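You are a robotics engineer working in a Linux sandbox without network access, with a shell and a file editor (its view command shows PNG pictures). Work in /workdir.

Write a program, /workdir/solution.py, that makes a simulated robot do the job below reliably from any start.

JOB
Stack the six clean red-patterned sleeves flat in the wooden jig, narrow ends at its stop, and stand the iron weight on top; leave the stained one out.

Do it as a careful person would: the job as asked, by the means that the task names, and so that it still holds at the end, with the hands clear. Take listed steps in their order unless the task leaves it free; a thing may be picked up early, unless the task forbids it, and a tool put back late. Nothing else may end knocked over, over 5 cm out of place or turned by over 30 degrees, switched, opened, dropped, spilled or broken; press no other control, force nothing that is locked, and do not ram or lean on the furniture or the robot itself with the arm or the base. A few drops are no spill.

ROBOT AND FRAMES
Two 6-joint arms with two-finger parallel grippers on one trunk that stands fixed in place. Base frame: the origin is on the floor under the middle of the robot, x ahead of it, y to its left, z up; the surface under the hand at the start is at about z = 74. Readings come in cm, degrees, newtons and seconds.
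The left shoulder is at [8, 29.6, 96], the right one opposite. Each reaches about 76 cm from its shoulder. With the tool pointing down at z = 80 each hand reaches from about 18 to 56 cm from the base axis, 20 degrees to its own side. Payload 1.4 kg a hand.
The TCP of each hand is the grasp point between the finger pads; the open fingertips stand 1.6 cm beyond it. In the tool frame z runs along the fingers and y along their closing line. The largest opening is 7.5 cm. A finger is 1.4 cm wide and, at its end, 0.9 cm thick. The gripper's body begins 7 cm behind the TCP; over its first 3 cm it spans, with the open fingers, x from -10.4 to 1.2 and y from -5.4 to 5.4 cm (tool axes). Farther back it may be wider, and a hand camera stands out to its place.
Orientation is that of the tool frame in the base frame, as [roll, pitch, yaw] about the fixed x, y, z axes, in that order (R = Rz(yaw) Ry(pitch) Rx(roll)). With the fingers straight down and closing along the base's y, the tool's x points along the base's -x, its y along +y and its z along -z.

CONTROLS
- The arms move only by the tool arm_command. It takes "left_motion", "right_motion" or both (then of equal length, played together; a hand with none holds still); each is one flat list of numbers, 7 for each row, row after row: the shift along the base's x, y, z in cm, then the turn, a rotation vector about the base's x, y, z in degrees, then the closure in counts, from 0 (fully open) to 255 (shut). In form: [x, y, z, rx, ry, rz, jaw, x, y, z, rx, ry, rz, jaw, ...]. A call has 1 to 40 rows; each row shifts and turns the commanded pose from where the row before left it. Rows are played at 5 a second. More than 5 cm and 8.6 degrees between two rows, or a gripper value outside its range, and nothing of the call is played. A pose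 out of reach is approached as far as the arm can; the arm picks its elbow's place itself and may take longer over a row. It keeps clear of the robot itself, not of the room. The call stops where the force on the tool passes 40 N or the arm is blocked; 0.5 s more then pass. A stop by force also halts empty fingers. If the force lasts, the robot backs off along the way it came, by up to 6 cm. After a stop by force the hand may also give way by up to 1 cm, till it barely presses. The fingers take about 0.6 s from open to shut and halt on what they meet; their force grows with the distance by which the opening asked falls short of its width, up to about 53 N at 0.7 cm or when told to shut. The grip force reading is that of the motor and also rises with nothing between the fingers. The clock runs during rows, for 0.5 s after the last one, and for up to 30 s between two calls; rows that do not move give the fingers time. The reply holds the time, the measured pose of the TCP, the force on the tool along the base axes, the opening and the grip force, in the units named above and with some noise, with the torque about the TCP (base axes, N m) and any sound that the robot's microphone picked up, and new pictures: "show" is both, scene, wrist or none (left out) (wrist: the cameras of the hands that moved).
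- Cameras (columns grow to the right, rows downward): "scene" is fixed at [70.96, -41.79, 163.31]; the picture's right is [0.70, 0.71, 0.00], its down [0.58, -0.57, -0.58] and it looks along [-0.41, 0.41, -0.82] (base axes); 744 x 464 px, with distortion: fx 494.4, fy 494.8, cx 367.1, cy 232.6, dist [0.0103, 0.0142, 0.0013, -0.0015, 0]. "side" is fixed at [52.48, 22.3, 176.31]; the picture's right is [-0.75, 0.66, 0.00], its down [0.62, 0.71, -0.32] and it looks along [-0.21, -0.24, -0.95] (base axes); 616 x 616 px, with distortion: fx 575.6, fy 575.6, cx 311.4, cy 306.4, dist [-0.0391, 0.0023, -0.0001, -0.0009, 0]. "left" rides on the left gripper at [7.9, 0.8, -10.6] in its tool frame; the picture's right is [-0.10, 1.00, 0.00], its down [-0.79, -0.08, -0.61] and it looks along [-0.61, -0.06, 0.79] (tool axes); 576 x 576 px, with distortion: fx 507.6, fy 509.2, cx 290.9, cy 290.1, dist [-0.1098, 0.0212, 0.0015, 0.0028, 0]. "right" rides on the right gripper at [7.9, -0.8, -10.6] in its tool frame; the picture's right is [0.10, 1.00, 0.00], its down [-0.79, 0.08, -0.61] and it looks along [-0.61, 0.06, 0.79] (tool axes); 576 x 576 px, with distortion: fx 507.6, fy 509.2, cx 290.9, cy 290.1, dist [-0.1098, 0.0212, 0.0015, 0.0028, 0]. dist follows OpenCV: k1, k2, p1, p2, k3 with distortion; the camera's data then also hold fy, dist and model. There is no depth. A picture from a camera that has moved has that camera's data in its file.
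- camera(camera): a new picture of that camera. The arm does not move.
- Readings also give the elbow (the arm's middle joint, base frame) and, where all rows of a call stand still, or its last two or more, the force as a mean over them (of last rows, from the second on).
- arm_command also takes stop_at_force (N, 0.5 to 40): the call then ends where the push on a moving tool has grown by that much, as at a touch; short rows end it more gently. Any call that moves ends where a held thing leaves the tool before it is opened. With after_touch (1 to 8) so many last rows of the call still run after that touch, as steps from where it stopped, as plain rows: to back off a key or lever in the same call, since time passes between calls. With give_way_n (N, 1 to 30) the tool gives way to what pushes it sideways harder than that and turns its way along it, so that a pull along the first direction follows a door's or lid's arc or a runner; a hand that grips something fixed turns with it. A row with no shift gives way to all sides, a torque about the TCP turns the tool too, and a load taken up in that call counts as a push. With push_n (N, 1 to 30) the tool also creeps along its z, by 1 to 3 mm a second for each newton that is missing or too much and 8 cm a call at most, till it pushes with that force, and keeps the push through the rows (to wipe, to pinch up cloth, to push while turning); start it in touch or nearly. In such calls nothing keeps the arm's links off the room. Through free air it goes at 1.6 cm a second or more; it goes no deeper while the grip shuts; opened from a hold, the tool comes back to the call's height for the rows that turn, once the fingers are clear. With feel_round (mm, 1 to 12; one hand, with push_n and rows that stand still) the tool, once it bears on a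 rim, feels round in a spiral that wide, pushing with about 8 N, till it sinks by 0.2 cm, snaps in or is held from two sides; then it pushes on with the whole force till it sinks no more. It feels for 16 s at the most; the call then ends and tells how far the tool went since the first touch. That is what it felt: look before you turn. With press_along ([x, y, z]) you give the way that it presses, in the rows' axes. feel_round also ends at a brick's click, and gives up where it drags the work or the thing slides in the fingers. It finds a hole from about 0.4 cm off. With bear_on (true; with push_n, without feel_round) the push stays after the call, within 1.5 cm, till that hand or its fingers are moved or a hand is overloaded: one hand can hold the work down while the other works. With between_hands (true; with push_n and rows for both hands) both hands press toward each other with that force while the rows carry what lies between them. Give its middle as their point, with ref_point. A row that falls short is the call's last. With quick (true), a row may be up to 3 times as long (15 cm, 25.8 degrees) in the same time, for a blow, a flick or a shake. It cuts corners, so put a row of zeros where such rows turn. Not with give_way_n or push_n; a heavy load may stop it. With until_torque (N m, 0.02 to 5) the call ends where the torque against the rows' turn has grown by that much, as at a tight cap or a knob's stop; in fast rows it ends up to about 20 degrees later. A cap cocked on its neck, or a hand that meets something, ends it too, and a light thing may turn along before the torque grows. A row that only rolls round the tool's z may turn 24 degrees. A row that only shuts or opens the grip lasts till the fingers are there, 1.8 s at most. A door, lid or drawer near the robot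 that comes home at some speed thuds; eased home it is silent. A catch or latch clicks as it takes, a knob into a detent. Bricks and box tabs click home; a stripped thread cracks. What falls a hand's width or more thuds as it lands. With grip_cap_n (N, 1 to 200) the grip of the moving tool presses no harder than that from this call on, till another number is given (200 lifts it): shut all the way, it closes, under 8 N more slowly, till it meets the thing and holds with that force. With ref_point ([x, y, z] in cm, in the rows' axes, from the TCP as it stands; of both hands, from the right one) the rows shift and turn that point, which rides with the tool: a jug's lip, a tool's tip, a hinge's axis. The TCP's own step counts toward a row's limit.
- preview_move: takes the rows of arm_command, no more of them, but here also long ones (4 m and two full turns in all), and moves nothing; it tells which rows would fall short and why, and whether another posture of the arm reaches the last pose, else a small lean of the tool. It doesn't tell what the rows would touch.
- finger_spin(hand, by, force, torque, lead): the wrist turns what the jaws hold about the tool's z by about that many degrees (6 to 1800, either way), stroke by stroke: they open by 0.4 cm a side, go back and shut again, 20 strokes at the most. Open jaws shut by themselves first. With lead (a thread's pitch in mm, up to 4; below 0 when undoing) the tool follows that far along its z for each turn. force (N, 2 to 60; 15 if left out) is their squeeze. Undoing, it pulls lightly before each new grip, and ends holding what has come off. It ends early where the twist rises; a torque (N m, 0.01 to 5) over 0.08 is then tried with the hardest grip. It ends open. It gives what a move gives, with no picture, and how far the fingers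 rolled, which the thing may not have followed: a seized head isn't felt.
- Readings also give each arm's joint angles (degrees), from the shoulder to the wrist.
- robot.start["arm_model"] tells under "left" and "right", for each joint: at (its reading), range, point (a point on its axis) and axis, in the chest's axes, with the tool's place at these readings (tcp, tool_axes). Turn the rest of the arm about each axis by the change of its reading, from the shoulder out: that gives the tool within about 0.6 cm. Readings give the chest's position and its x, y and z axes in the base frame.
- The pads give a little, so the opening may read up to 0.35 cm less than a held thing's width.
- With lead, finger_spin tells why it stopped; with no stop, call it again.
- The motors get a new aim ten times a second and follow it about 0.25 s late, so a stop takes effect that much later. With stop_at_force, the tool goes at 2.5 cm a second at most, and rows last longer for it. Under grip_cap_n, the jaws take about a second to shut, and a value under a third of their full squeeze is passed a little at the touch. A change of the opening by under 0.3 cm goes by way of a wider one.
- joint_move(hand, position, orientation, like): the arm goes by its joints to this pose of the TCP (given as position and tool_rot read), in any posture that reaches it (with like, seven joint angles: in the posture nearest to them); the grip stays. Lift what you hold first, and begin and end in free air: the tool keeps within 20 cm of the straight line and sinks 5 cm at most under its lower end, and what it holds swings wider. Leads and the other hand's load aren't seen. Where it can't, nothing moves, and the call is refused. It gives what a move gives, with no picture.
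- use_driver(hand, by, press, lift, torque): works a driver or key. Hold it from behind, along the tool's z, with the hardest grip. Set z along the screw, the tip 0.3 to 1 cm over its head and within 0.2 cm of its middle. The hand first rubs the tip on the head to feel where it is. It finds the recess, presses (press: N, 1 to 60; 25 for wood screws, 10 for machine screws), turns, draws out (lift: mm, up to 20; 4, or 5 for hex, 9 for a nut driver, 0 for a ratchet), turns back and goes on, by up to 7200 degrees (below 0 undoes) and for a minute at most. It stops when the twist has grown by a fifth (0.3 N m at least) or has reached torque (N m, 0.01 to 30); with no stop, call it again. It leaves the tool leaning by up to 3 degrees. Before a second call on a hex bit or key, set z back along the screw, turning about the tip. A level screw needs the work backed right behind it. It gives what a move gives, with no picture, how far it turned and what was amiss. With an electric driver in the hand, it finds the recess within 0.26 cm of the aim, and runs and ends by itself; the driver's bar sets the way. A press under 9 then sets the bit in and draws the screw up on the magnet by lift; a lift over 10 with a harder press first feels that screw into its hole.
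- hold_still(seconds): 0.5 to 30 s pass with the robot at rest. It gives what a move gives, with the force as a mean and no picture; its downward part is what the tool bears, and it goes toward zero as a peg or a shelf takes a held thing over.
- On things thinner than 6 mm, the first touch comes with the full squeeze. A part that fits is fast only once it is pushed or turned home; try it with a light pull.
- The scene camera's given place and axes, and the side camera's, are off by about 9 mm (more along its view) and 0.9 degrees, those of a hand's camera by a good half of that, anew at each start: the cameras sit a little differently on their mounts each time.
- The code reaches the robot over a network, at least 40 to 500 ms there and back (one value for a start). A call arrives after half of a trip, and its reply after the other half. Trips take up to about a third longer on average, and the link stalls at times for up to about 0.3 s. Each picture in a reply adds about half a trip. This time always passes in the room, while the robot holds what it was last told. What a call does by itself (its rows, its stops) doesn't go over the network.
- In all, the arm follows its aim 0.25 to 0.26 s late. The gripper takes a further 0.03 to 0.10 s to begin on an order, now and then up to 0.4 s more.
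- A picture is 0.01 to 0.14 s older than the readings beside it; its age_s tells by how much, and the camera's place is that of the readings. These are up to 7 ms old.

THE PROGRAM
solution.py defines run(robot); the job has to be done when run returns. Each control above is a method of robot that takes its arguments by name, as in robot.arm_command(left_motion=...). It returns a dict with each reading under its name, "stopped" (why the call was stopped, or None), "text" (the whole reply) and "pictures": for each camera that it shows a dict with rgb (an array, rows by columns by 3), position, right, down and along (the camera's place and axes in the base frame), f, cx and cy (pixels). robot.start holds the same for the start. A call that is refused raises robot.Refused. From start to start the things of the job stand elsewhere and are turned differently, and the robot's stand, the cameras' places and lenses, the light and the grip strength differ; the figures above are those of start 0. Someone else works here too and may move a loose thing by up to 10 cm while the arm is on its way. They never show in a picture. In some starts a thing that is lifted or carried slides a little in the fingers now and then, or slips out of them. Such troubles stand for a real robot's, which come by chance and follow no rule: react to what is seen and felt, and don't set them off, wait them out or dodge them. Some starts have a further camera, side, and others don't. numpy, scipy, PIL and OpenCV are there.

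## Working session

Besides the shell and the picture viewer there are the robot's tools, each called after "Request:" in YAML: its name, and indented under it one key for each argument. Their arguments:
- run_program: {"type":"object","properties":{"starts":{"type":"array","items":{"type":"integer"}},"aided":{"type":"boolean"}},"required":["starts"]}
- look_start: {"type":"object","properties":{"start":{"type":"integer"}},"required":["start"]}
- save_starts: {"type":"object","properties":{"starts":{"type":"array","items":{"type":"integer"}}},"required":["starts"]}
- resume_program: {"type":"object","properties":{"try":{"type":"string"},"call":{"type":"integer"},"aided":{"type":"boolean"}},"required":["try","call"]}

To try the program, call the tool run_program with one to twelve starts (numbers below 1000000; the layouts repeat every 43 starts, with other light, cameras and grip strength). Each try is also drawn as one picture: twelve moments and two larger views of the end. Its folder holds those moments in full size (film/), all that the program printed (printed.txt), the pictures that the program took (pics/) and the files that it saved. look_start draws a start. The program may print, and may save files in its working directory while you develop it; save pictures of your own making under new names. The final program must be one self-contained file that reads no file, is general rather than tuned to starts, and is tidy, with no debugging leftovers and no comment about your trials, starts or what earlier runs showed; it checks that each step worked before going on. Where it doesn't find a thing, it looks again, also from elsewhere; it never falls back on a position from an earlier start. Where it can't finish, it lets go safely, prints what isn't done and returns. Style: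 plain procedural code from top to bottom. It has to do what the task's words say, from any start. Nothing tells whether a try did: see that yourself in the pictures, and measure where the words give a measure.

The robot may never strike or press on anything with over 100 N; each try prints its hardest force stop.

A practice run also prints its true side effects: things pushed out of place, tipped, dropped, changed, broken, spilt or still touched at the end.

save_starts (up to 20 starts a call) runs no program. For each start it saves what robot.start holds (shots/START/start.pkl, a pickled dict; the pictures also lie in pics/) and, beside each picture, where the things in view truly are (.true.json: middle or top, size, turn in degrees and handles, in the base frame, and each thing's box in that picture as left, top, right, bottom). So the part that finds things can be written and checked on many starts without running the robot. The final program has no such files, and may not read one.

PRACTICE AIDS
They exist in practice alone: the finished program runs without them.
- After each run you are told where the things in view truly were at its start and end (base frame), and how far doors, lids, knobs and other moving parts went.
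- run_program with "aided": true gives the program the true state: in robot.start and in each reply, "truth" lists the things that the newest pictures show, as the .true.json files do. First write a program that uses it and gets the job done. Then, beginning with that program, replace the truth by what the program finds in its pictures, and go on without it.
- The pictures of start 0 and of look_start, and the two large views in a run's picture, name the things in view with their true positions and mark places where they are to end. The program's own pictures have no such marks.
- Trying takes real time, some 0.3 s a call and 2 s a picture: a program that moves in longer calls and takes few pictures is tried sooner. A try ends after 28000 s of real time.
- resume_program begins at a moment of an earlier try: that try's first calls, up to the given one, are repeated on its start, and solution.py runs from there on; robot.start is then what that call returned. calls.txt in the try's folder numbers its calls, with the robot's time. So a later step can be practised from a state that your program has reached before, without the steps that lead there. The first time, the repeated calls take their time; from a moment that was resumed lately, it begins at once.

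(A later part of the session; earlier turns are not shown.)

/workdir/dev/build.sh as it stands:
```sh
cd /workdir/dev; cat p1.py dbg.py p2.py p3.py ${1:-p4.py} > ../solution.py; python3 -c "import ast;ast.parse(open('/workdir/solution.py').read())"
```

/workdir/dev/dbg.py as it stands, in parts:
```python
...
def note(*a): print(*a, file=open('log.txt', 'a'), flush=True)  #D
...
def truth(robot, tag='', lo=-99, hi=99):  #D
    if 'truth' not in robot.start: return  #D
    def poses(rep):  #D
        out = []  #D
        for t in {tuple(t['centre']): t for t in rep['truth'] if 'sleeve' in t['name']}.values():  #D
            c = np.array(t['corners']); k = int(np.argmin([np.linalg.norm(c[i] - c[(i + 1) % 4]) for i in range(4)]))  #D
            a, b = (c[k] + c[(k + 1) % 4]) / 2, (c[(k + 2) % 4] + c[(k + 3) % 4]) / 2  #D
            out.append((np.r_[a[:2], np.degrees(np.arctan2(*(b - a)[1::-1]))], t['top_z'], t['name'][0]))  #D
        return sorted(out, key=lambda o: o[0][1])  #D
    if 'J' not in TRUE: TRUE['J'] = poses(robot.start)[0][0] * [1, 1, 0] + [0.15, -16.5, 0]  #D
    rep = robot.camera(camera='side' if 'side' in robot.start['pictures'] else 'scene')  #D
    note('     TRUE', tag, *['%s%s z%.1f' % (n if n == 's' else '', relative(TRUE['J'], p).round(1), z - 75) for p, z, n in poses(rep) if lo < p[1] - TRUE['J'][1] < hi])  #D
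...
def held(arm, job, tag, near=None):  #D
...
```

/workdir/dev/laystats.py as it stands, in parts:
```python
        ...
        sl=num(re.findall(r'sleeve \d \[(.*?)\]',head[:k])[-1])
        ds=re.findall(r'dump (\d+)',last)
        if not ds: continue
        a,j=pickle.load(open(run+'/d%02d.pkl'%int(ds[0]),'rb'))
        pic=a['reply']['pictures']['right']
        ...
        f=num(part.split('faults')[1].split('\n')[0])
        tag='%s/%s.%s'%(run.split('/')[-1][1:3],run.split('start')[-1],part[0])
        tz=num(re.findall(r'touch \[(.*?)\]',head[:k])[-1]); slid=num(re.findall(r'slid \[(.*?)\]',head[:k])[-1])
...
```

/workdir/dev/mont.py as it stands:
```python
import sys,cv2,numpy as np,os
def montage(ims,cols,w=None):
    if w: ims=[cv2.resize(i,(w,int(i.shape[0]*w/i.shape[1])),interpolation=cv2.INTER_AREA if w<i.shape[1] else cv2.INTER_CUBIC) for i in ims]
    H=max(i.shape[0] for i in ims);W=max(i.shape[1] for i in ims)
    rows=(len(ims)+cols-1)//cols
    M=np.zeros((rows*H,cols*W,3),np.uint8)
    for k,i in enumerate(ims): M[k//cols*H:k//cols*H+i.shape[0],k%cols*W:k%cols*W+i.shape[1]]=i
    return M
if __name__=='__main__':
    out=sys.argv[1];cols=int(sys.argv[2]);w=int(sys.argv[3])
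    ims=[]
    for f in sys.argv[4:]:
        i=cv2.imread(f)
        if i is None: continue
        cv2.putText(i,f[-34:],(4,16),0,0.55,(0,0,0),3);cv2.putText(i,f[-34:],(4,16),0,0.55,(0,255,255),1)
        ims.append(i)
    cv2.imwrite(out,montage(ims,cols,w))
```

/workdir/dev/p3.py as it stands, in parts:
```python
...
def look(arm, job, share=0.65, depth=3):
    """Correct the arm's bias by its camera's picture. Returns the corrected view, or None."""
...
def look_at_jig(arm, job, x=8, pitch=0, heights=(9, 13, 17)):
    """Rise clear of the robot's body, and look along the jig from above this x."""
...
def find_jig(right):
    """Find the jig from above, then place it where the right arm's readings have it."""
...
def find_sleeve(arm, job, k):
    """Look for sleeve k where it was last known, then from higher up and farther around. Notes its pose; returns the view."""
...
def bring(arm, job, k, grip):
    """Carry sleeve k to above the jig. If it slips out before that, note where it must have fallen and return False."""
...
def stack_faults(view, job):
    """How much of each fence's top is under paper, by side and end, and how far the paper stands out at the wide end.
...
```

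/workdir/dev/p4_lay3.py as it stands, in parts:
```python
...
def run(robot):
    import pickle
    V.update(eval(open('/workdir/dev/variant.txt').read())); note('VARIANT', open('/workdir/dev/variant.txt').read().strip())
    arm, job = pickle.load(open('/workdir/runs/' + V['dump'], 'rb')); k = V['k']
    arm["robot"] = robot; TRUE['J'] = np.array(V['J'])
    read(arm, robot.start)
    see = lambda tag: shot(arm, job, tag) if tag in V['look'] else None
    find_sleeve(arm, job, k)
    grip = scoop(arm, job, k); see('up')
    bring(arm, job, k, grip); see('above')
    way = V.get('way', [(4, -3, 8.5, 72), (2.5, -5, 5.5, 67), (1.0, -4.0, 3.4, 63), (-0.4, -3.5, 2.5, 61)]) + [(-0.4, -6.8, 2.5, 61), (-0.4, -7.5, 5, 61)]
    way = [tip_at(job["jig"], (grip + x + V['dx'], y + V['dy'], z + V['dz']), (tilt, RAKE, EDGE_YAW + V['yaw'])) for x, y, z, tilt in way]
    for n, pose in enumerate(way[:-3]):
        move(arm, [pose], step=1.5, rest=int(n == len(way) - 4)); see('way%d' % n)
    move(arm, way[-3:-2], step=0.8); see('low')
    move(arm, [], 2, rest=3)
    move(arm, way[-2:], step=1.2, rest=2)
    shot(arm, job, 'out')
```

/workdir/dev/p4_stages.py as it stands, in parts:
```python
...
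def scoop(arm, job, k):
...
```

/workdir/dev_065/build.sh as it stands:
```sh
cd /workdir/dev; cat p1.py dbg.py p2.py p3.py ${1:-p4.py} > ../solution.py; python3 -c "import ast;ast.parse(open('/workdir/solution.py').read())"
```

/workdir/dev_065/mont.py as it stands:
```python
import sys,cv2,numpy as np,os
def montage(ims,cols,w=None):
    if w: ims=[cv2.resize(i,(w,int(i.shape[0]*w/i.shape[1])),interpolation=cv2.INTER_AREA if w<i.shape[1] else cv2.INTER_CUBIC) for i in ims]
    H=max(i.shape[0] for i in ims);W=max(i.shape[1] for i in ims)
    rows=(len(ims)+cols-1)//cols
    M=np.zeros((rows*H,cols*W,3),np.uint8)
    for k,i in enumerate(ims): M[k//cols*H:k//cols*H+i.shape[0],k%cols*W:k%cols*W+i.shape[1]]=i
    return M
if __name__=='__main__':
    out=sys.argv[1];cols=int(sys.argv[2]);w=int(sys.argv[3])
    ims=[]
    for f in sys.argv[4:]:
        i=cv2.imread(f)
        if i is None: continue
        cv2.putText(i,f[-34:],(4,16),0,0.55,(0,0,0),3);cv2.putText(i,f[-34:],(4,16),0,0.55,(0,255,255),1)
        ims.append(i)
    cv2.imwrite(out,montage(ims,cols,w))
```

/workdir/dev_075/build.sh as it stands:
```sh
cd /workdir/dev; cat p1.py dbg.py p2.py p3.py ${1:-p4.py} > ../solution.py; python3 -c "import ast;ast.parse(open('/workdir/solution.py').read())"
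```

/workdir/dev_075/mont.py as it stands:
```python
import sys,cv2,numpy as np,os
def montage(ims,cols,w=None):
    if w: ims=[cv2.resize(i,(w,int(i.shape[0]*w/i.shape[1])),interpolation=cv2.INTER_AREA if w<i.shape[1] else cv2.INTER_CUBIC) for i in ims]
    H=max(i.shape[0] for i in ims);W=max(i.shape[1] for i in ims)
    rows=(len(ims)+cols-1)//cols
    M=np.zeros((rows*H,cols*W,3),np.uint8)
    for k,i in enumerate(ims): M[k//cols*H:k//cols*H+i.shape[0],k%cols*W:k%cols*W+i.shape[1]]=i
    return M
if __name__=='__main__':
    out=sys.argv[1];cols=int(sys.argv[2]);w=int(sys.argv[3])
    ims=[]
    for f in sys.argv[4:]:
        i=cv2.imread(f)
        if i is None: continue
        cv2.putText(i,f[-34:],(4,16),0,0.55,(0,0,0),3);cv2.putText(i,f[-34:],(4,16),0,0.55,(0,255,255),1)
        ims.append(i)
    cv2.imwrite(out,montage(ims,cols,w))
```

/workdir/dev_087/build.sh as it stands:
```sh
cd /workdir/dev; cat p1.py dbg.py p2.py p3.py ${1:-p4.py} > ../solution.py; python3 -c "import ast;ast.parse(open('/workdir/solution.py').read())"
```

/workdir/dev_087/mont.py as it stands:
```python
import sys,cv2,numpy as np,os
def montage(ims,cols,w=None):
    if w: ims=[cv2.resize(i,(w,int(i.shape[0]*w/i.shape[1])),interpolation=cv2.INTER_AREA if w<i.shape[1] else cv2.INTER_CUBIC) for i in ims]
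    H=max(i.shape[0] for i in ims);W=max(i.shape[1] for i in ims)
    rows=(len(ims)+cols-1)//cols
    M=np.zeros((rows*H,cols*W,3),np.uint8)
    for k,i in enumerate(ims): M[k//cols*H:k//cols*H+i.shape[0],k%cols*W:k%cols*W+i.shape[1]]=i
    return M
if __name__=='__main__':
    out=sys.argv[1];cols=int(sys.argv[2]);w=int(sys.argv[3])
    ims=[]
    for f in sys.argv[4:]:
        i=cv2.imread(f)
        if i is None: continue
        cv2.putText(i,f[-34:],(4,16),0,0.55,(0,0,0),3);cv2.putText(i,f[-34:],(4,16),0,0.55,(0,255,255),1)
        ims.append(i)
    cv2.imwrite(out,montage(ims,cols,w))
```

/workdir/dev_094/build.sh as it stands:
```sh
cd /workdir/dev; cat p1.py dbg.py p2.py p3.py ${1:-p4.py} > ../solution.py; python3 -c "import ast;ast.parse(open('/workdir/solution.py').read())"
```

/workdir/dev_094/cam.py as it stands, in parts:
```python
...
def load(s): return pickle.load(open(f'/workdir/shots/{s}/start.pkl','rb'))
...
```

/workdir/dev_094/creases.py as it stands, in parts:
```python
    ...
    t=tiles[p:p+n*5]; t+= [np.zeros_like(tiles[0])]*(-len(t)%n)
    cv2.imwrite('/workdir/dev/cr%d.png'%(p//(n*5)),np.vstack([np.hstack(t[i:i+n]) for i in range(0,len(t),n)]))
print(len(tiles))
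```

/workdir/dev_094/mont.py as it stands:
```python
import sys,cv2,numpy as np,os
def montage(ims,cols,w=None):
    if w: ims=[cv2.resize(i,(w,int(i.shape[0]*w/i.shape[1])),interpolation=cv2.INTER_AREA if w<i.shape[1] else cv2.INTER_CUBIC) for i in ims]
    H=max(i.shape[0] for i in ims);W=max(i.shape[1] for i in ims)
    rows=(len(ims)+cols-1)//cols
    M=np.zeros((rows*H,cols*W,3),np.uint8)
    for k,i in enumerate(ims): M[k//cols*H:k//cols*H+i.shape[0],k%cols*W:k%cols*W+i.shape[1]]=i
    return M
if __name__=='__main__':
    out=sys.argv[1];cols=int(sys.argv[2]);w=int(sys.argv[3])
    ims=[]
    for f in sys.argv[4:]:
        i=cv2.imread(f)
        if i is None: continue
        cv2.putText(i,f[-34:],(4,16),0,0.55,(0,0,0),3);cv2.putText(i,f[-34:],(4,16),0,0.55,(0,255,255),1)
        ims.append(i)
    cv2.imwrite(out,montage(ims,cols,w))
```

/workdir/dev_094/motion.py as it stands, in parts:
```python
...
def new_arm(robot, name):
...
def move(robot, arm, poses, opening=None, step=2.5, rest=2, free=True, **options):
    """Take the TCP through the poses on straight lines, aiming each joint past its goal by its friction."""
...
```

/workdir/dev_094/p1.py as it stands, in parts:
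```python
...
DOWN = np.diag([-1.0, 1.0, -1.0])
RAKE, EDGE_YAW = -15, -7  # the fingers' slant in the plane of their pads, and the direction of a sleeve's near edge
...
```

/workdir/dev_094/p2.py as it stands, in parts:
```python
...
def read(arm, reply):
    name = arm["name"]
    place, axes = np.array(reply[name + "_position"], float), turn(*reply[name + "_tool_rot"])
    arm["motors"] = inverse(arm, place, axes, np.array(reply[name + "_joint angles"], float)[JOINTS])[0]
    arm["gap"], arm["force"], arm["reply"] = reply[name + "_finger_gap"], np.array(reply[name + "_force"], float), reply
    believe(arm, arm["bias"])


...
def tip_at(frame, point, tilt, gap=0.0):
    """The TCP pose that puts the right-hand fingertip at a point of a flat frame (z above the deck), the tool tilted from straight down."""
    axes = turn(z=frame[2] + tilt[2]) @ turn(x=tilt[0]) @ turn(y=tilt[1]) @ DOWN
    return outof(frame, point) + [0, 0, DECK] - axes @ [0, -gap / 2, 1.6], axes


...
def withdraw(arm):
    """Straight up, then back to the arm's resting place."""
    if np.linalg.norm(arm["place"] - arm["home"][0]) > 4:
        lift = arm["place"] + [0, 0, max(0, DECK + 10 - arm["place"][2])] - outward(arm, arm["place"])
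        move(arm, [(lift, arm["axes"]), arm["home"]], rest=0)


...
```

```bash
cd /workdir && awk '/SLEEVE 0/,/SLEEVE 1/' runs/100_start155/log.txt | cut -c1-220; echo; awk '/SLEEVE 4/,/SLEEVE 5/' runs/100_start135/log.txt | cut -c1-220
```

```text
SLEEVE 0
  mv r t 11.2 err [-0.54  0.26  0.07] [0.33 0.02 0.48] F [-0.8  0.4 -4.4] gap 7.5 
   dump 3
   cam [0. 0. 0.] [-0.09 -0.3   0.22 -0.46  0.4   1.08] 108 0.96
   sleeve 0 [-0.12 16.53 -1.06] [-0.01  0.01  0.06 -0.17  0.11  0.03] 129 [0.98 0.98] blot 0.0
  mv r t 13.7 err [ 0.47 -0.17  0.23] [-0.07 -0.54 -0.41] F [-4.9 -1.7  2.1] gap 3.43 
  mv r t 15.3 err [-0.14 -0.1   1.03] [ 0.02  0.16 -0.01] F [-1.6 -4.1 10.5] gap 3.43 
   touch [-0.15 -0.1  -0.37] -1.4
  mv r t 16.5 err [-0.19  0.11 -0.36] [ 0.24  0.6  -0.18] F [ 3.2  2.1 -3.7] gap 3.41 
  mv r t 17.6 err [ 0.17 -0.07  0.09] [-0.04 -0.12 -0.12] F [-1.2 -2.1 -2.6] gap 3.42 
  mv r t 18.8 err [ 0.13 -0.01  0.28] [ 0.12 -0.42 -0.18] F [-5.5 -3.6  3.1] gap 3.42 
  mv r t 20.2 err [-0.21 -0.09  0.03] [-0.26  0.26  0.2 ] F [-5.8 -2.3  1.9] gap 3.42 
  mv r t 22.3 err [-0.32 -0.21 -0.11] [-0.57  0.95  0.23] F [0.2 0.1 3.5] gap 3.39 
  mv r t 25.6 err [0.31 0.13 0.2 ] [ 0.07 -0.95 -0.01] F [-1.1  0.7 -3.4] gap 0.16 
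  mv r t 26.8 err [ 0.32 -0.32 -0.53] [-1.29  0.47 -1.22] F [-5.9  0.6  0.6] gap 0.16 
  mv r t 28.0 err [ 0.29 -0.28 -0.43] [-1.45  0.27 -1.11] F [-6.   2.9  0.4] gap 0.16 
  mv r t 30.6 err [-0.2   0.26 -0.05] [ 0.93  1.32 -0.06] F [ 5.3 -3.6 -4.2] gap 0.16 
  mv r t 31.8 err [-0.1   0.04  0.1 ] [ 0.02 -0.24  0.15] F [ 4.7 -3.  -4.5] gap 0.16 
  mv r t 35.7 err [0.12 0.04 0.21] [-0.09  0.2  -0.01] F [ 0.7  0.6 -2.9] gap 1.96 
   dump 4
   cam [0. 0. 0.] [ 0.28  0.07 -0.15  0.54  0.04  0.38] 110 0.93
  mv r t 38.0 err [-0.22  0.02  0.03] [-0.21  0.21  0.29] F [ 4.5 -2.3 -1.9] gap 7.45 
   dump 5
   cam [0. 0. 0.] [-0.56 -0.54  0.45  0.54  0.28  0.97] 298 0.92
     seen [13 13 13 16]
   faults [0.   0.   0.   0.01] [-0.05  0.05  0.15  0.25  0.35  0.45  0.65  0.75  0.85]
  mv r t 40.2 err [-0.01  0.13 -0.11] [-0.31 -0.05  0.15] F [-7.   0.2  1.3] gap 7.45 
   dump 6
   cam [0. 0. 0.] [-0.16  0.06 -0.07 -0.16 -0.63 -0.05] 320 0.95
     seen [19]
   on stop 0.0
SLEEVE 1

SLEEVE 4
  mv r t 212.7 err [ 0.2  -0.13 -0.  ] [-0.43 -0.76 -0.27] F [-0.8 -0.2 -2.4] gap 7.5 
  mv l t 215.3 err [ 0.27 -0.09 -0.02] [-0.49 -0.16  0.11] F [0.2 0.6 2.3] gap 7.5 
   dump 21
   cam [0. 0. 0.] [ 0.47  0.    0.28 -0.31  0.36  0.22] 167 1.02
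   sleeve 4 [ 0.43 44.32  0.35] [ 0.04 -0.   -0.05 -0.33  0.06 -0.15] 192 [1.02 1.  ] blot 0.0
   drag [-0.73 -6.86 -0.35] [10.91 -1.5   0.  ] (0, -8, np.float64(-18.398371023537493))
  mv l t 217.8 err [-0.44  0.13  0.23] [ 0.55  0.85 -0.19] F [-3.9  1.6 -0.3] gap 0.0 
  mv l t 219.4 err [-0.32  0.23 -0.02] [0.37 0.38 0.22] F [ 0.5 -0.8  2.5] gap 0.0 
  mv l t 221.1 err [-0.06 -0.05  0.76] [ 0.27  0.1  -0.08] F [-2.5  1.9 10.9] gap 0.0 
   touch [-0.07 -0.04 -0.33] -1.0886566798926907
  mv l t 222.7 err [0.65 1.04 0.87] [ 3.1 -0.9 -0.1] F [ 3.2  2.7 12.9] gap 0.0 
     short [-0.11 -1.17 -0.  ] [ 3.2  2.7 12.9]
  mv l t 224.9 err [1.04 0.55 0.9 ] [ 1.27 -2.05 -0.13] F [-4.5  3.3  8.1] gap 0.0 
     short [-0.42  0.14 -0.  ] [-4.5  3.3  8.1]
  mv l t 226.9 err [0.94 0.12 0.87] [ 0.5  -1.76 -0.23] F [-3.5  5.7  6.5] gap 0.0 
     short [-0.03  0.48 -0.  ] [-3.5  5.7  6.5]
  mv l t 228.4 err [ 0.85 -0.41  0.26] [-0.54 -1.99 -0.16] F [-1.6 -1.1 -1.5] gap 0.0 
   made 1.07 
  mv l t 230.6 err [0.05 0.02 0.15] [ 0.29 -0.29 -0.26] F [ 3.6 -2.9 -0.4] gap 7.42 
   dump 22
   cam [0. 0. 0.] [-0.16  0.   -0.01  0.22 -0.3  -0.01] 176 0.99
   sleeve 4 [-0.41 37.    0.14] [ 0.09  0.02  0.01 -0.59  0.39 -0.19] 209 [0.99 1.01] blot 0.0
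   drag [-0.4  -6.5  -0.14] [11.6 -1.5  0. ] (0, -8, np.float64(-29.684924189011383))
  mv l t 233.0 err [-0.39  0.24 -0.05] [0.04 0.75 0.83] F [-4.4  2.9 -0.2] gap 0.0 
  mv l t 234.6 err [-0.06  0.2  -0.03] [0.3  0.25 0.09] F [0.3 0.9 2.3] gap 0.0 
  mv l t 236.4 err [0.01 0.05 0.71] [ 0.01 -0.04 -0.02] F [0.5 2.1 9.2] gap 0.0 
   touch [ 0.01  0.05 -0.32] -1.0277906966563222
  mv l t 238.0 err [0.44 0.86 0.98] [ 2.   -1.18 -0.17] F [-1.2  3.8 10.8] gap 0.0 
     short [-0.02 -1.06 -0.  ] [-1.2  3.8 10.8]
  mv l t 239.9 err [0.82 0.31 0.98] [ 0.85 -1.84 -0.4 ] F [-2.9  6.1  7.8] gap 0.0 
     short [-0.39  0.24 -0.  ] [-2.9  6.1  7.8]
  mv l t 241.7 err [0.83 0.02 0.99] [ 0.06 -1.88 -0.45] F [-4.   6.   6.3] gap 0.0 
     short [-0.12  0.36 -0.  ] [-4.   6.   6.3]
  mv l t 243.0 err [ 0.54 -0.47 -0.07] [-0.88 -1.17 -0.03] F [-0.4 -2.  -2.4] gap 0.0 
   made 1.05 
  mv l t 245.2 err [-0.1  -0.15 -0.12] [-0.13 -0.05  0.14] F [ 3.3 -4.2 -1.1] gap 7.48 
   dump 23
   cam [0. 0. 0.] [-0.26  0.   -0.14  0.53 -1.04  0.1 ] 136 0.99
   sleeve 4 [-0.73 30.13  0.67] [ 0.15  0.01  0.18 -0.02  0.93 -0.  ] 167 [0.98 1.01] blot 0.0
  mv l t 248.9 err [ 0.28  0.03 -0.33] [ 0.05 -1.    0.19] F [-5.3 -1.5 -2.5] gap 7.48 
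  mv r t 252.9 err [-0.23 -0.02 -0.25] [-0.03  0.4   0.08] F [-4.2 -3.   1.2] gap 7.5 
   dump 24
   cam [0. 0. 0.] [ 0.14 -0.   -0.95 -2.45  0.67  0.26] 164 0.83
   cam [-1.5  0.3  0. ] [ 0.13  0.   -0.97 -2.52  0.59  0.19] 166 0.84
   cam [-0.5 -1.5  4. ] [ 0.13  0.   -0.98 -2.6   0.52  0.12] 167 0.84
   sleeve 4 [-0.65 29.14  0.18] [ 0.01 -0.   -0.05  0.01 -0.07 -0.03] 208 [0.9 1. ] blot 0.0
  mv r t 256.7 err [ 0.05 -0.24 -0.07] [-0.47  0.24 -0.29] F [-3.4 -4.3  1.3] gap 3.38 
  mv r t 258.5 err [ 0.04 -0.04  1.24] [0.1  0.32 0.16] F [-0.3 -3.5 10.1] gap 3.4 
   touch [ 0.03 -0.04 -0.17] -1.4
  mv r t 260.0 err [0.39 0.1  0.06] [ 0.36 -0.66  0.31] F [ 5.2  5.3 -2.5] gap 3.38 
  mv r t 261.6 err [0.18 0.08 0.23] [ 0.31 -0.59  0.06] F [-5.  -3.9  2.1] gap 3.38 
  mv r t 263.2 err [ 0.04 -0.03 -0.05] [-0.08  0.12 -0.03] F [-5.9 -4.3  2.6] gap 3.38 
  mv r t 264.9 err [-0.01 -0.05  0.02] [-0.07  0.07 -0.07] F [-5.4 -5.1  2.8] gap 3.38 
  mv r t 267.5 err [-0.37 -0.17 -0.38] [-1.13  0.88  0.11] F [-0.1  0.4  2.9] gap 3.38 
  mv r t 271.6 err [0.26 0.43 0.49] [ 0.59 -1.    0.31] F [ 4.4  2.5 -1.6] gap 0.16 
  mv r t 273.4 err [ 0.03  0.02 -0.14] [-0.6   0.53 -0.87] F [ 4.6  2.5 -2.5] gap 0.16 
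  mv r t 275.2 err [ 0.22 -0.01 -0.4 ] [-0.81  0.65 -1.2 ] F [-5.3  0.3  1.8] gap 0.16 
  mv r t 277.0 err [ 0.33 -0.02 -0.24] [-0.96 -0.17 -1.03] F [-4.1  2.9  1.1] gap 0.16 
  mv r t 280.0 err [0.01 0.04 0.01] [ 0.02 -0.09  0.32] F [ 3.7 -4.3 -3.3] gap 0.16 
  mv r t 281.8 err [0.04 0.01 0.04] [ 0.12 -0.25  0.15] F [ 3.5 -4.  -3.9] gap 0.16 
  mv r t 286.7 err [0.15 0.11 0.19] [ 0.12 -0.04  0.2 ] F [-0.5  1.1 -3.2] gap 1.96 
   dump 25
   cam [0. 0. 0.] [ 0.05  0.02 -0.05  0.07  0.03  0.  ] 108 0.92
  mv r t 289.9 err [-0.27  0.24  0.19] [-0.22  0.12  0.03] F [ 4.  -1.7 -1.2] gap 7.52 
   dump 26
   cam [0. 0. 0.] [-0.07 -0.23  0.81  0.31  0.55  0.5 ] 424 0.89
     seen [16 16 13 16]
   faults [0.03 0.   0.02 0.  ] [0.15 0.15 0.15 0.05 0.25 0.35 0.45 0.45 0.45]
  mv r t 292.6 err [ 0.02 -0.15 -0.24] [-0.13  0.19 -0.42] F [-5.   0.6  0.4] gap 7.52 
   dump 27
   cam [0. 0. 0.] [-0.49  0.21 -0.24 -0.8  -1.25 -0.51] 647 0.97
     seen [19]
   on stop 0.0
SLEEVE 5
```

```bash
cd /workdir && cat > dev/creases2.py <<'EOF'
import pickle,cv2,numpy as np,glob,re,sys,os
os.chdir('/tmp'); sys.path.insert(0,'/workdir')
src=''.join(open('/workdir/dev/'+f).read() for f in ('p1.py','dbg.py','p2.py','p3.py','p4.py')); S={}; exec(src,S)
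tiles=[]
for pat in sys.argv[1:]:
  for run in sorted(glob.glob('/workdir/runs/'+pat)):
    L=open(run+'/log.txt').read()
    for part in L.split('SLEEVE ')[1:]:
        if 'faults' not in part: continue
        head=part.split('faults')[0]
        last=head[[m.start() for m in re.finditer(r'mv r .* gap 0\.[012]',head)][-1]:]
        ds=re.findall(r'dump (\d+)',last)
        if not ds: continue
        a,j=pickle.load(open(run+'/d%02d.pkl'%int(ds[0]),'rb'))
        pic=a['reply']['pictures']['right']
        view={'lens':pic,'place':a['place']+a['axes']@a['mount'][0],'axes':a['axes']@a['mount'][1]}
        u,v=S['project'](view,S['outof'](j['jig'],[14.5,-4.3,75.6])).astype(int)
        im=cv2.copyMakeBorder(pic['rgb'][...,::-1],200,200,200,200,0)[v+200-130:v+200+110,u+200-50:u+200+50].copy()
        tag='%s/%s.%s'%(run.split('/')[-1][:3],run.split('start')[-1],part[0])
        im=cv2.resize(im,(90,216)); cv2.putText(im,tag,(1,12),0,0.42,(255,0,0),1)
        tiles.append(im)
n=18
for p in range(0,len(tiles),n*4):
    t=tiles[p:p+n*4]; t+= [np.zeros_like(tiles[0])]*(-len(t)%n)
    cv2.imwrite('/workdir/dev/cr%d.png'%(p//(n*4)),np.vstack([np.hstack(t[i:i+n]) for i in range(0,len(t),n)]))
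print(len(tiles))
EOF
python3 dev/creases2.py '100_*'
```

```text
48
```

View /workdir/dev/cr0.png

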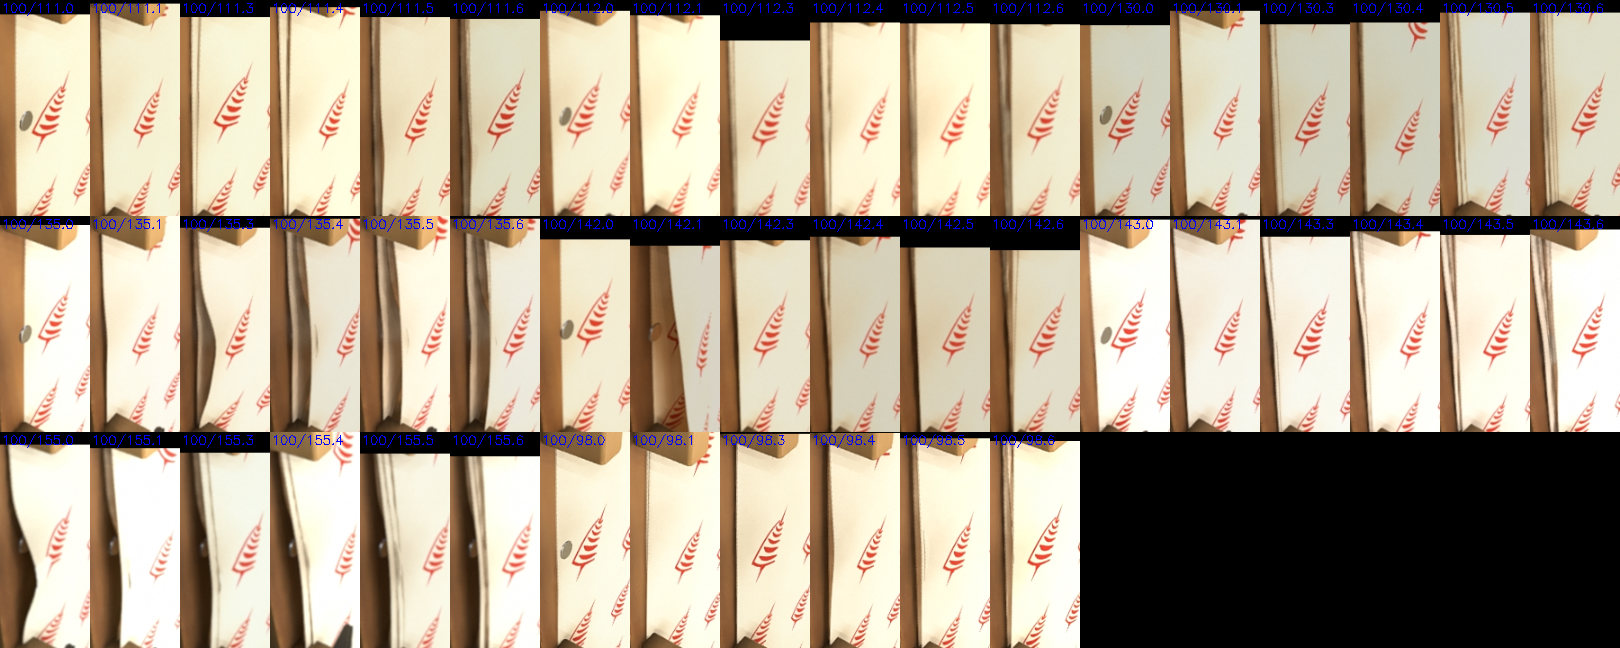

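```bash
cd /workdir && python3 dev/mont.py dev/a.png 6 300 $(for s in 130 143 111 112; do for t in 1shut 2up 3above 4way0 5way1 6way2; do echo runs/100_start$s/s_$t.jpg; done; done)
```

```text
(no output)
```

View /workdir/dev/a.png

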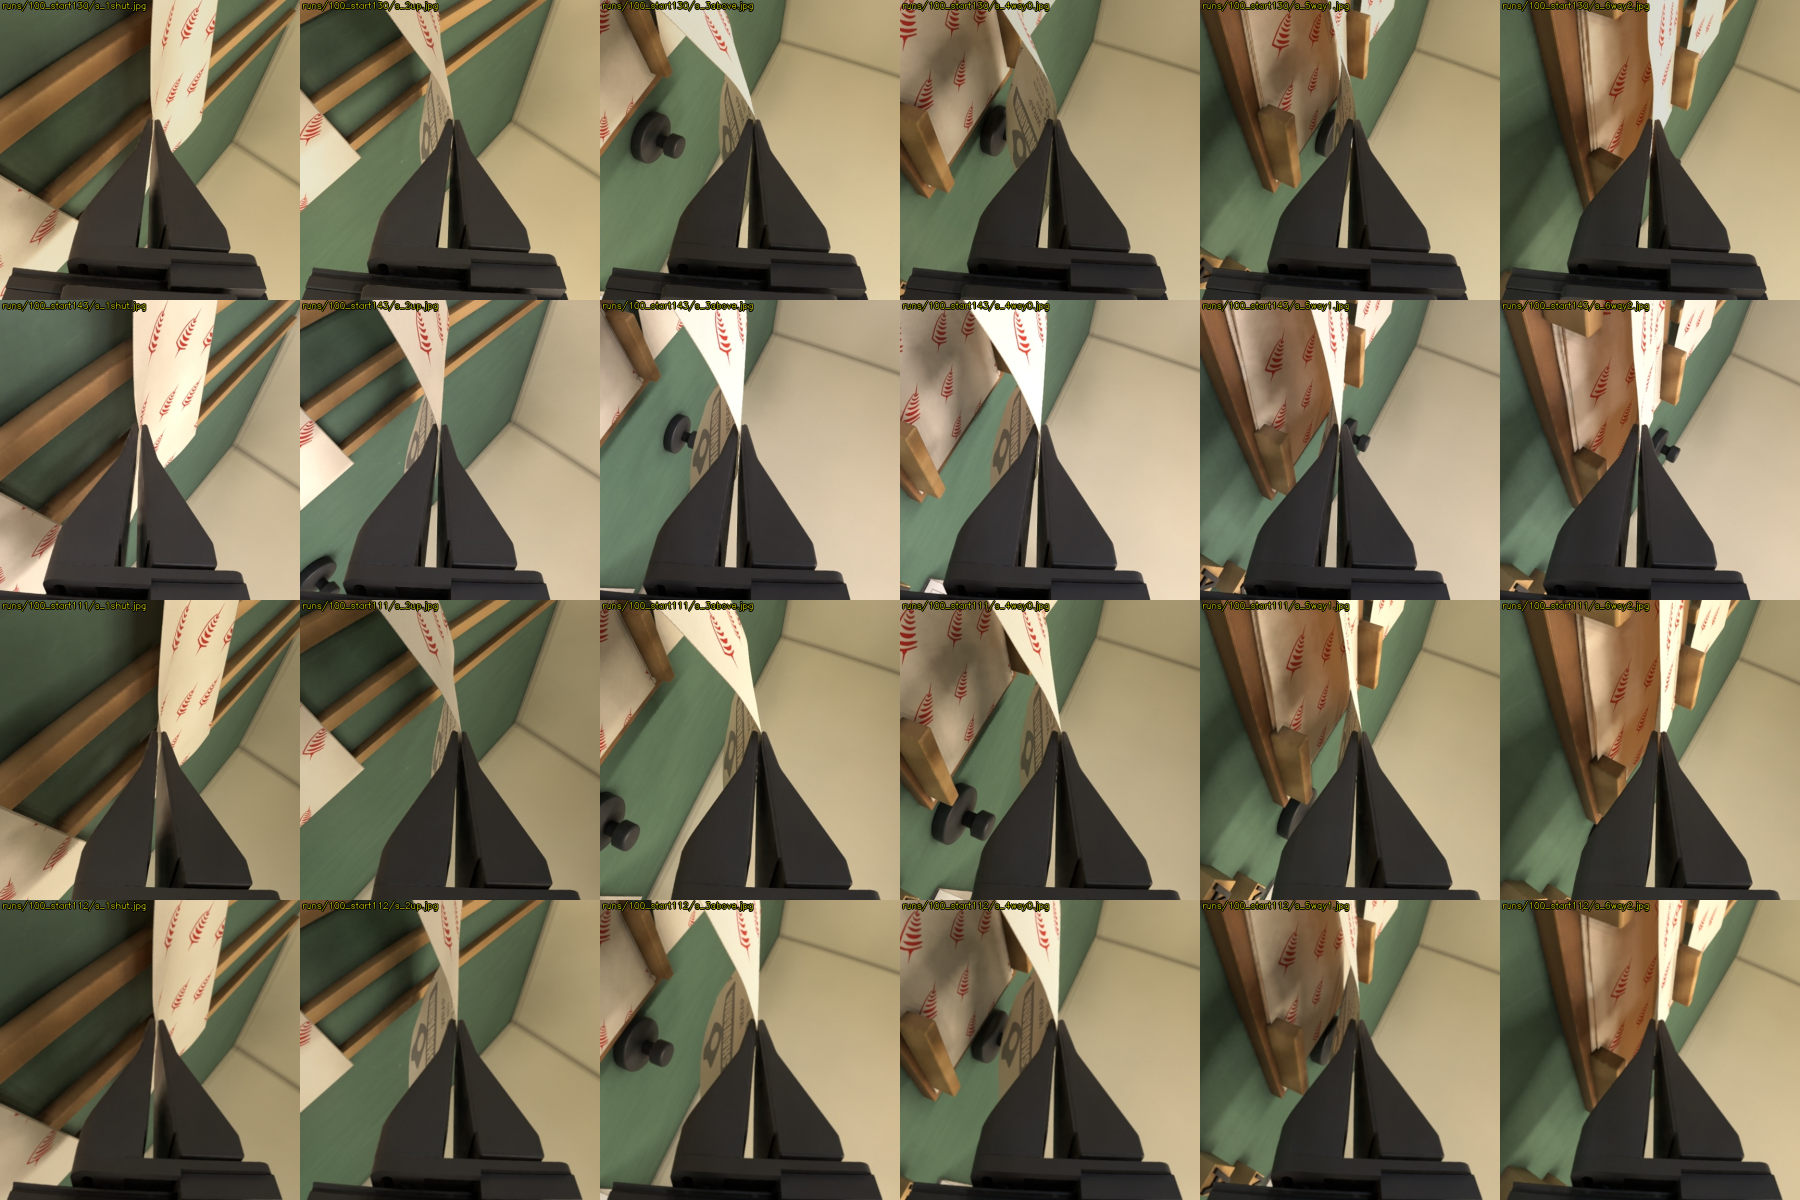

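```bash
cd /workdir && cat dev/p4_lay3.py | head -60; cat runs/100_start155/printed.txt | head; sed -n 1,60p dev/p1.py
```

```text
def shot(arm, job, tag):
    rep = arm['robot'].camera(camera='scene'); a = rep['pictures']['scene']['rgb'][..., ::-1]
    u, v = project(new_view(rep['pictures']['scene']), arm['place'] + [0, 2, -3]).astype(int)
    a = cv2.resize(cv2.copyMakeBorder(a, 200, 200, 200, 200, 0)[v + 200 - 80:v + 200 + 80, u + 200 - 80:u + 200 + 80], (260, 260), interpolation=cv2.INTER_CUBIC)
    b = cv2.resize(arm['robot'].camera(camera='right')['pictures']['right']['rgb'][:340, 70:410, ::-1], (260, 260))
    SHOTS.append(np.vstack([a, b])); cv2.putText(SHOTS[-1], tag, (3, 14), 0, 0.5, (255, 0, 0), 1); cv2.imwrite('shots.jpg', np.hstack(SHOTS))
    ts = {tuple(t['centre']): t for t in rep['truth'] if 'sleeve' in t['name'] and t['name'][0] == 'r'}.values()
    t = max(ts, key=lambda t: t['centre'][2])
    J = V['J']; c = (into(J, t['corners']) - [0, 0, 75]).round(1)
    note('   CORN', tag, 'tip', tip_of(arm, job['jig']).round(1), 'C', (into(J, t['centre']) - [0, 0, 75]).round(1), 'top %.1f' % (t['top_z'] - 75), *sorted(c, key=lambda p: (p[0] > c[:, 0].mean(), p[1])))


SHOTS, V = [], dict(dx=0, dy=0, dz=0, yaw=0, k=6, look=())
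def run(robot):
    import pickle
    V.update(eval(open('/workdir/dev/variant.txt').read())); note('VARIANT', open('/workdir/dev/variant.txt').read().strip())
    arm, job = pickle.load(open('/workdir/runs/' + V['dump'], 'rb')); k = V['k']
    arm["robot"] = robot; TRUE['J'] = np.array(V['J'])
    read(arm, robot.start)
    see = lambda tag: shot(arm, job, tag) if tag in V['look'] else None
    find_sleeve(arm, job, k)
    grip = scoop(arm, job, k); see('up')
    bring(arm, job, k, grip); see('above')
    way = V.get('way', [(4, -3, 8.5, 72), (2.5, -5, 5.5, 67), (1.0, -4.0, 3.4, 63), (-0.4, -3.5, 2.5, 61)]) + [(-0.4, -6.8, 2.5, 61), (-0.4, -7.5, 5, 61)]
    way = [tip_at(job["jig"], (grip + x + V['dx'], y + V['dy'], z + V['dz']), (tilt, RAKE, EDGE_YAW + V['yaw'])) for x, y, z, tilt in way]
    for n, pose in enumerate(way[:-3]):
        move(arm, [pose], step=1.5, rest=int(n == len(way) - 4)); see('way%d' % n)
    move(arm, way[-3:-2], step=0.8); see('low')
    move(arm, [], 2, rest=3)
    move(arm, way[-2:], step=1.2, rest=2)
    shot(arm, job, 'out')
import itertools

import cv2
import numpy as np
from scipy.ndimage import gaussian_filter1d, map_coordinates
from scipy.optimize import least_squares
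from scipy.spatial.transform import Rotation

# Lengths are in cm and angles in degrees. A flat pose is (x, y, yaw).
DEBUG, TILT = [], []  #D
TABLE, WOOD, PAPER, DARK = range(4)
TOP = 74.0
DECK = TOP + 1.0
FENCE_TOP = DECK + 2.1
FENCES = np.array([(2.2, 9.8), (18.6, 26.2)])
RAILS = (4.0, 11.0, 18.0, 24.4)
WEIGHT = [(3.1, 0, 1.6), (0.7, 1.6, 3.0), (1.3, 3.0, 4.6)]  # radius, bottom and top of its disc, neck and knob
KNOB = np.array([0, 0, 3.7])
ROW = 16.5 + 7 * np.arange(7)  # from the jig along the rails: the overlapping sleeves, the topmost first
PARKING, STATION = 16.0, 30.5  # likewise: places for the stained sleeve, and for those beyond the right arm's reach
DOWN = np.diag([-1.0, 1.0, -1.0])
RAKE, EDGE_YAW = -15, -7  # the fingers' slant in the plane of their pads, and the direction of a sleeve's near edge
SCOOP_GAP, HELD = 3.4, 0.06


# ---------------------------------------------------------------- geometry

def turn(x=0.0, y=0.0, z=0.0):
    return Rotation.from_euler("xyz", [x, y, z], degrees=True).as_matrix()


def spin(vector):
    return Rotation.from_rotvec(vector, degrees=True).as_matrix()


def rotvec(axes):
    return Rotation.from_matrix(axes).as_rotvec(degrees=True)


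def unit(v):
    return v / np.maximum(np.linalg.norm(v, axis=-1, keepdims=True), 1e-9)


def ramp(value, low, high):
    return np.clip((value - low) / (high - low), 0, 1)


def span(half, step):
    return np.arange(-round(half / step), round(half / step) + 1) * step


def outof(pose, points):
    """Points given in a flat pose's frame, in the frame around it."""
    return np.asarray(points, float) @ turn(z=pose[2]).T + [pose[0], pose[1], 0]


def into(pose, points):
    return (np.asarray(points, float) - [pose[0], pose[1], 0]) @ turn(z=pose[2])
```

```bash
cd /workdir && cat > dev/p4_amp.py <<'EOF'


V = {}
def lay(arm, job, grip):
    name, v = V['now']
    way = v.get('way', [(4, -3, 8.5, 72), (2.5, -5, 5.5, 67), (1.0, -4.0, 3.4, 63)]) + [(-0.4, -3.5, 2.5, 61), (-0.4, -6.8, 2.5, 61), (-0.4, -7.5, 5, 61)]
    way = [tip_at(job["jig"], (grip + x, y, z), (tilt, RAKE, EDGE_YAW)) for x, y, z, tilt in way]
    if 'shake' in v:
        move(arm, [tip_at(job["jig"], (grip + 4, 0.5, z), (72, RAKE, EDGE_YAW)) for z in (20, 14, 20, 14, 20, 13)], step=v['shake'], rest=3)
    held(arm, job, 'st_above')
    move(arm, way[:-3], step=v.get('step', 1.5))
    held(arm, job, 'st_way2')
    move(arm, way[-3:-2], step=0.8)
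    move(arm, [], 2, rest=3)
    move(arm, way[-2:], step=1.2, rest=2, show="wrist")
    held(arm, job, 'st_laid ' + name)
    job["stacked"] += 1
    cv2.imwrite('k%d_%s.jpg' % (job['stacked'], name), arm['reply']['pictures']['right']['rgb'][:400, 90:420, ::-1])
    if look(arm, job, 0.87, depth=1) is not None:
        job["bias at jig"] = arm["bias"]


def run(robot):
    import os
    variants = eval(open('/workdir/dev/variant.txt').read())
    note('CWD', os.getcwd())
    seed = int(abs(robot.start['right_position'][0] * 1000 + robot.start['left_position'][1] * 700))
    try:
        seed = int(open('/workdir/dev/counter.txt').read()); open('/workdir/dev/counter.txt', 'w').write(str(seed + 1))
    except OSError as e:
        note('no counter', e)
    right, left = new_arm(robot, "right", (27, -45, 98)), new_arm(robot, "left", (30, 29, 98))
    withdraw(left)
    withdraw(right)
    job = find_jig(right)
    left["home"] = np.array([32, job["jig"][1] + 54, 99]), DOWN
    withdraw(left)
    for k in range(2):
        V['now'] = variants[(seed + k * (len(variants) // 2)) % len(variants)]
        note('SLEEVE', k, V['now'])
        find_sleeve(right, job, k)
        grip = scoop(right, job, k)
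        if grip is None or not bring(right, job, k, grip):
            return
        lay(right, job, grip)
        covered, gap = stack_faults(look_at_jig(right, job), job)
        if covered.max() > 0.3:
            return
EOF
cat > dev/variant.txt <<'EOF'
[('shake', dict(shake=4.5)),
 ('endfirst', dict(way=[(8, -3, 8.5, 72), (4, -4.5, 6.5, 69), (2.5, -5, 5.5, 67), (1.0, -4.0, 3.4, 63)])),
 ('inside', dict(way=[(4, -1.5, 7, 70), (2.5, -5, 5.5, 67), (1.0, -4.0, 3.4, 63)])),
 ('farpush', dict(way=[(4, -5, 8.5, 72), (3, -6.5, 6.3, 67), (1.0, -4.0, 3.4, 63)]))]
EOF
echo 0 > dev/counter.txt; chmod 666 dev/counter.txt
sh dev/build.sh p4_amp.py && sed -i "s/^    held(arm, job, '\(before\|shut\)')  #D//" solution.py
```

```text
(no output)
```

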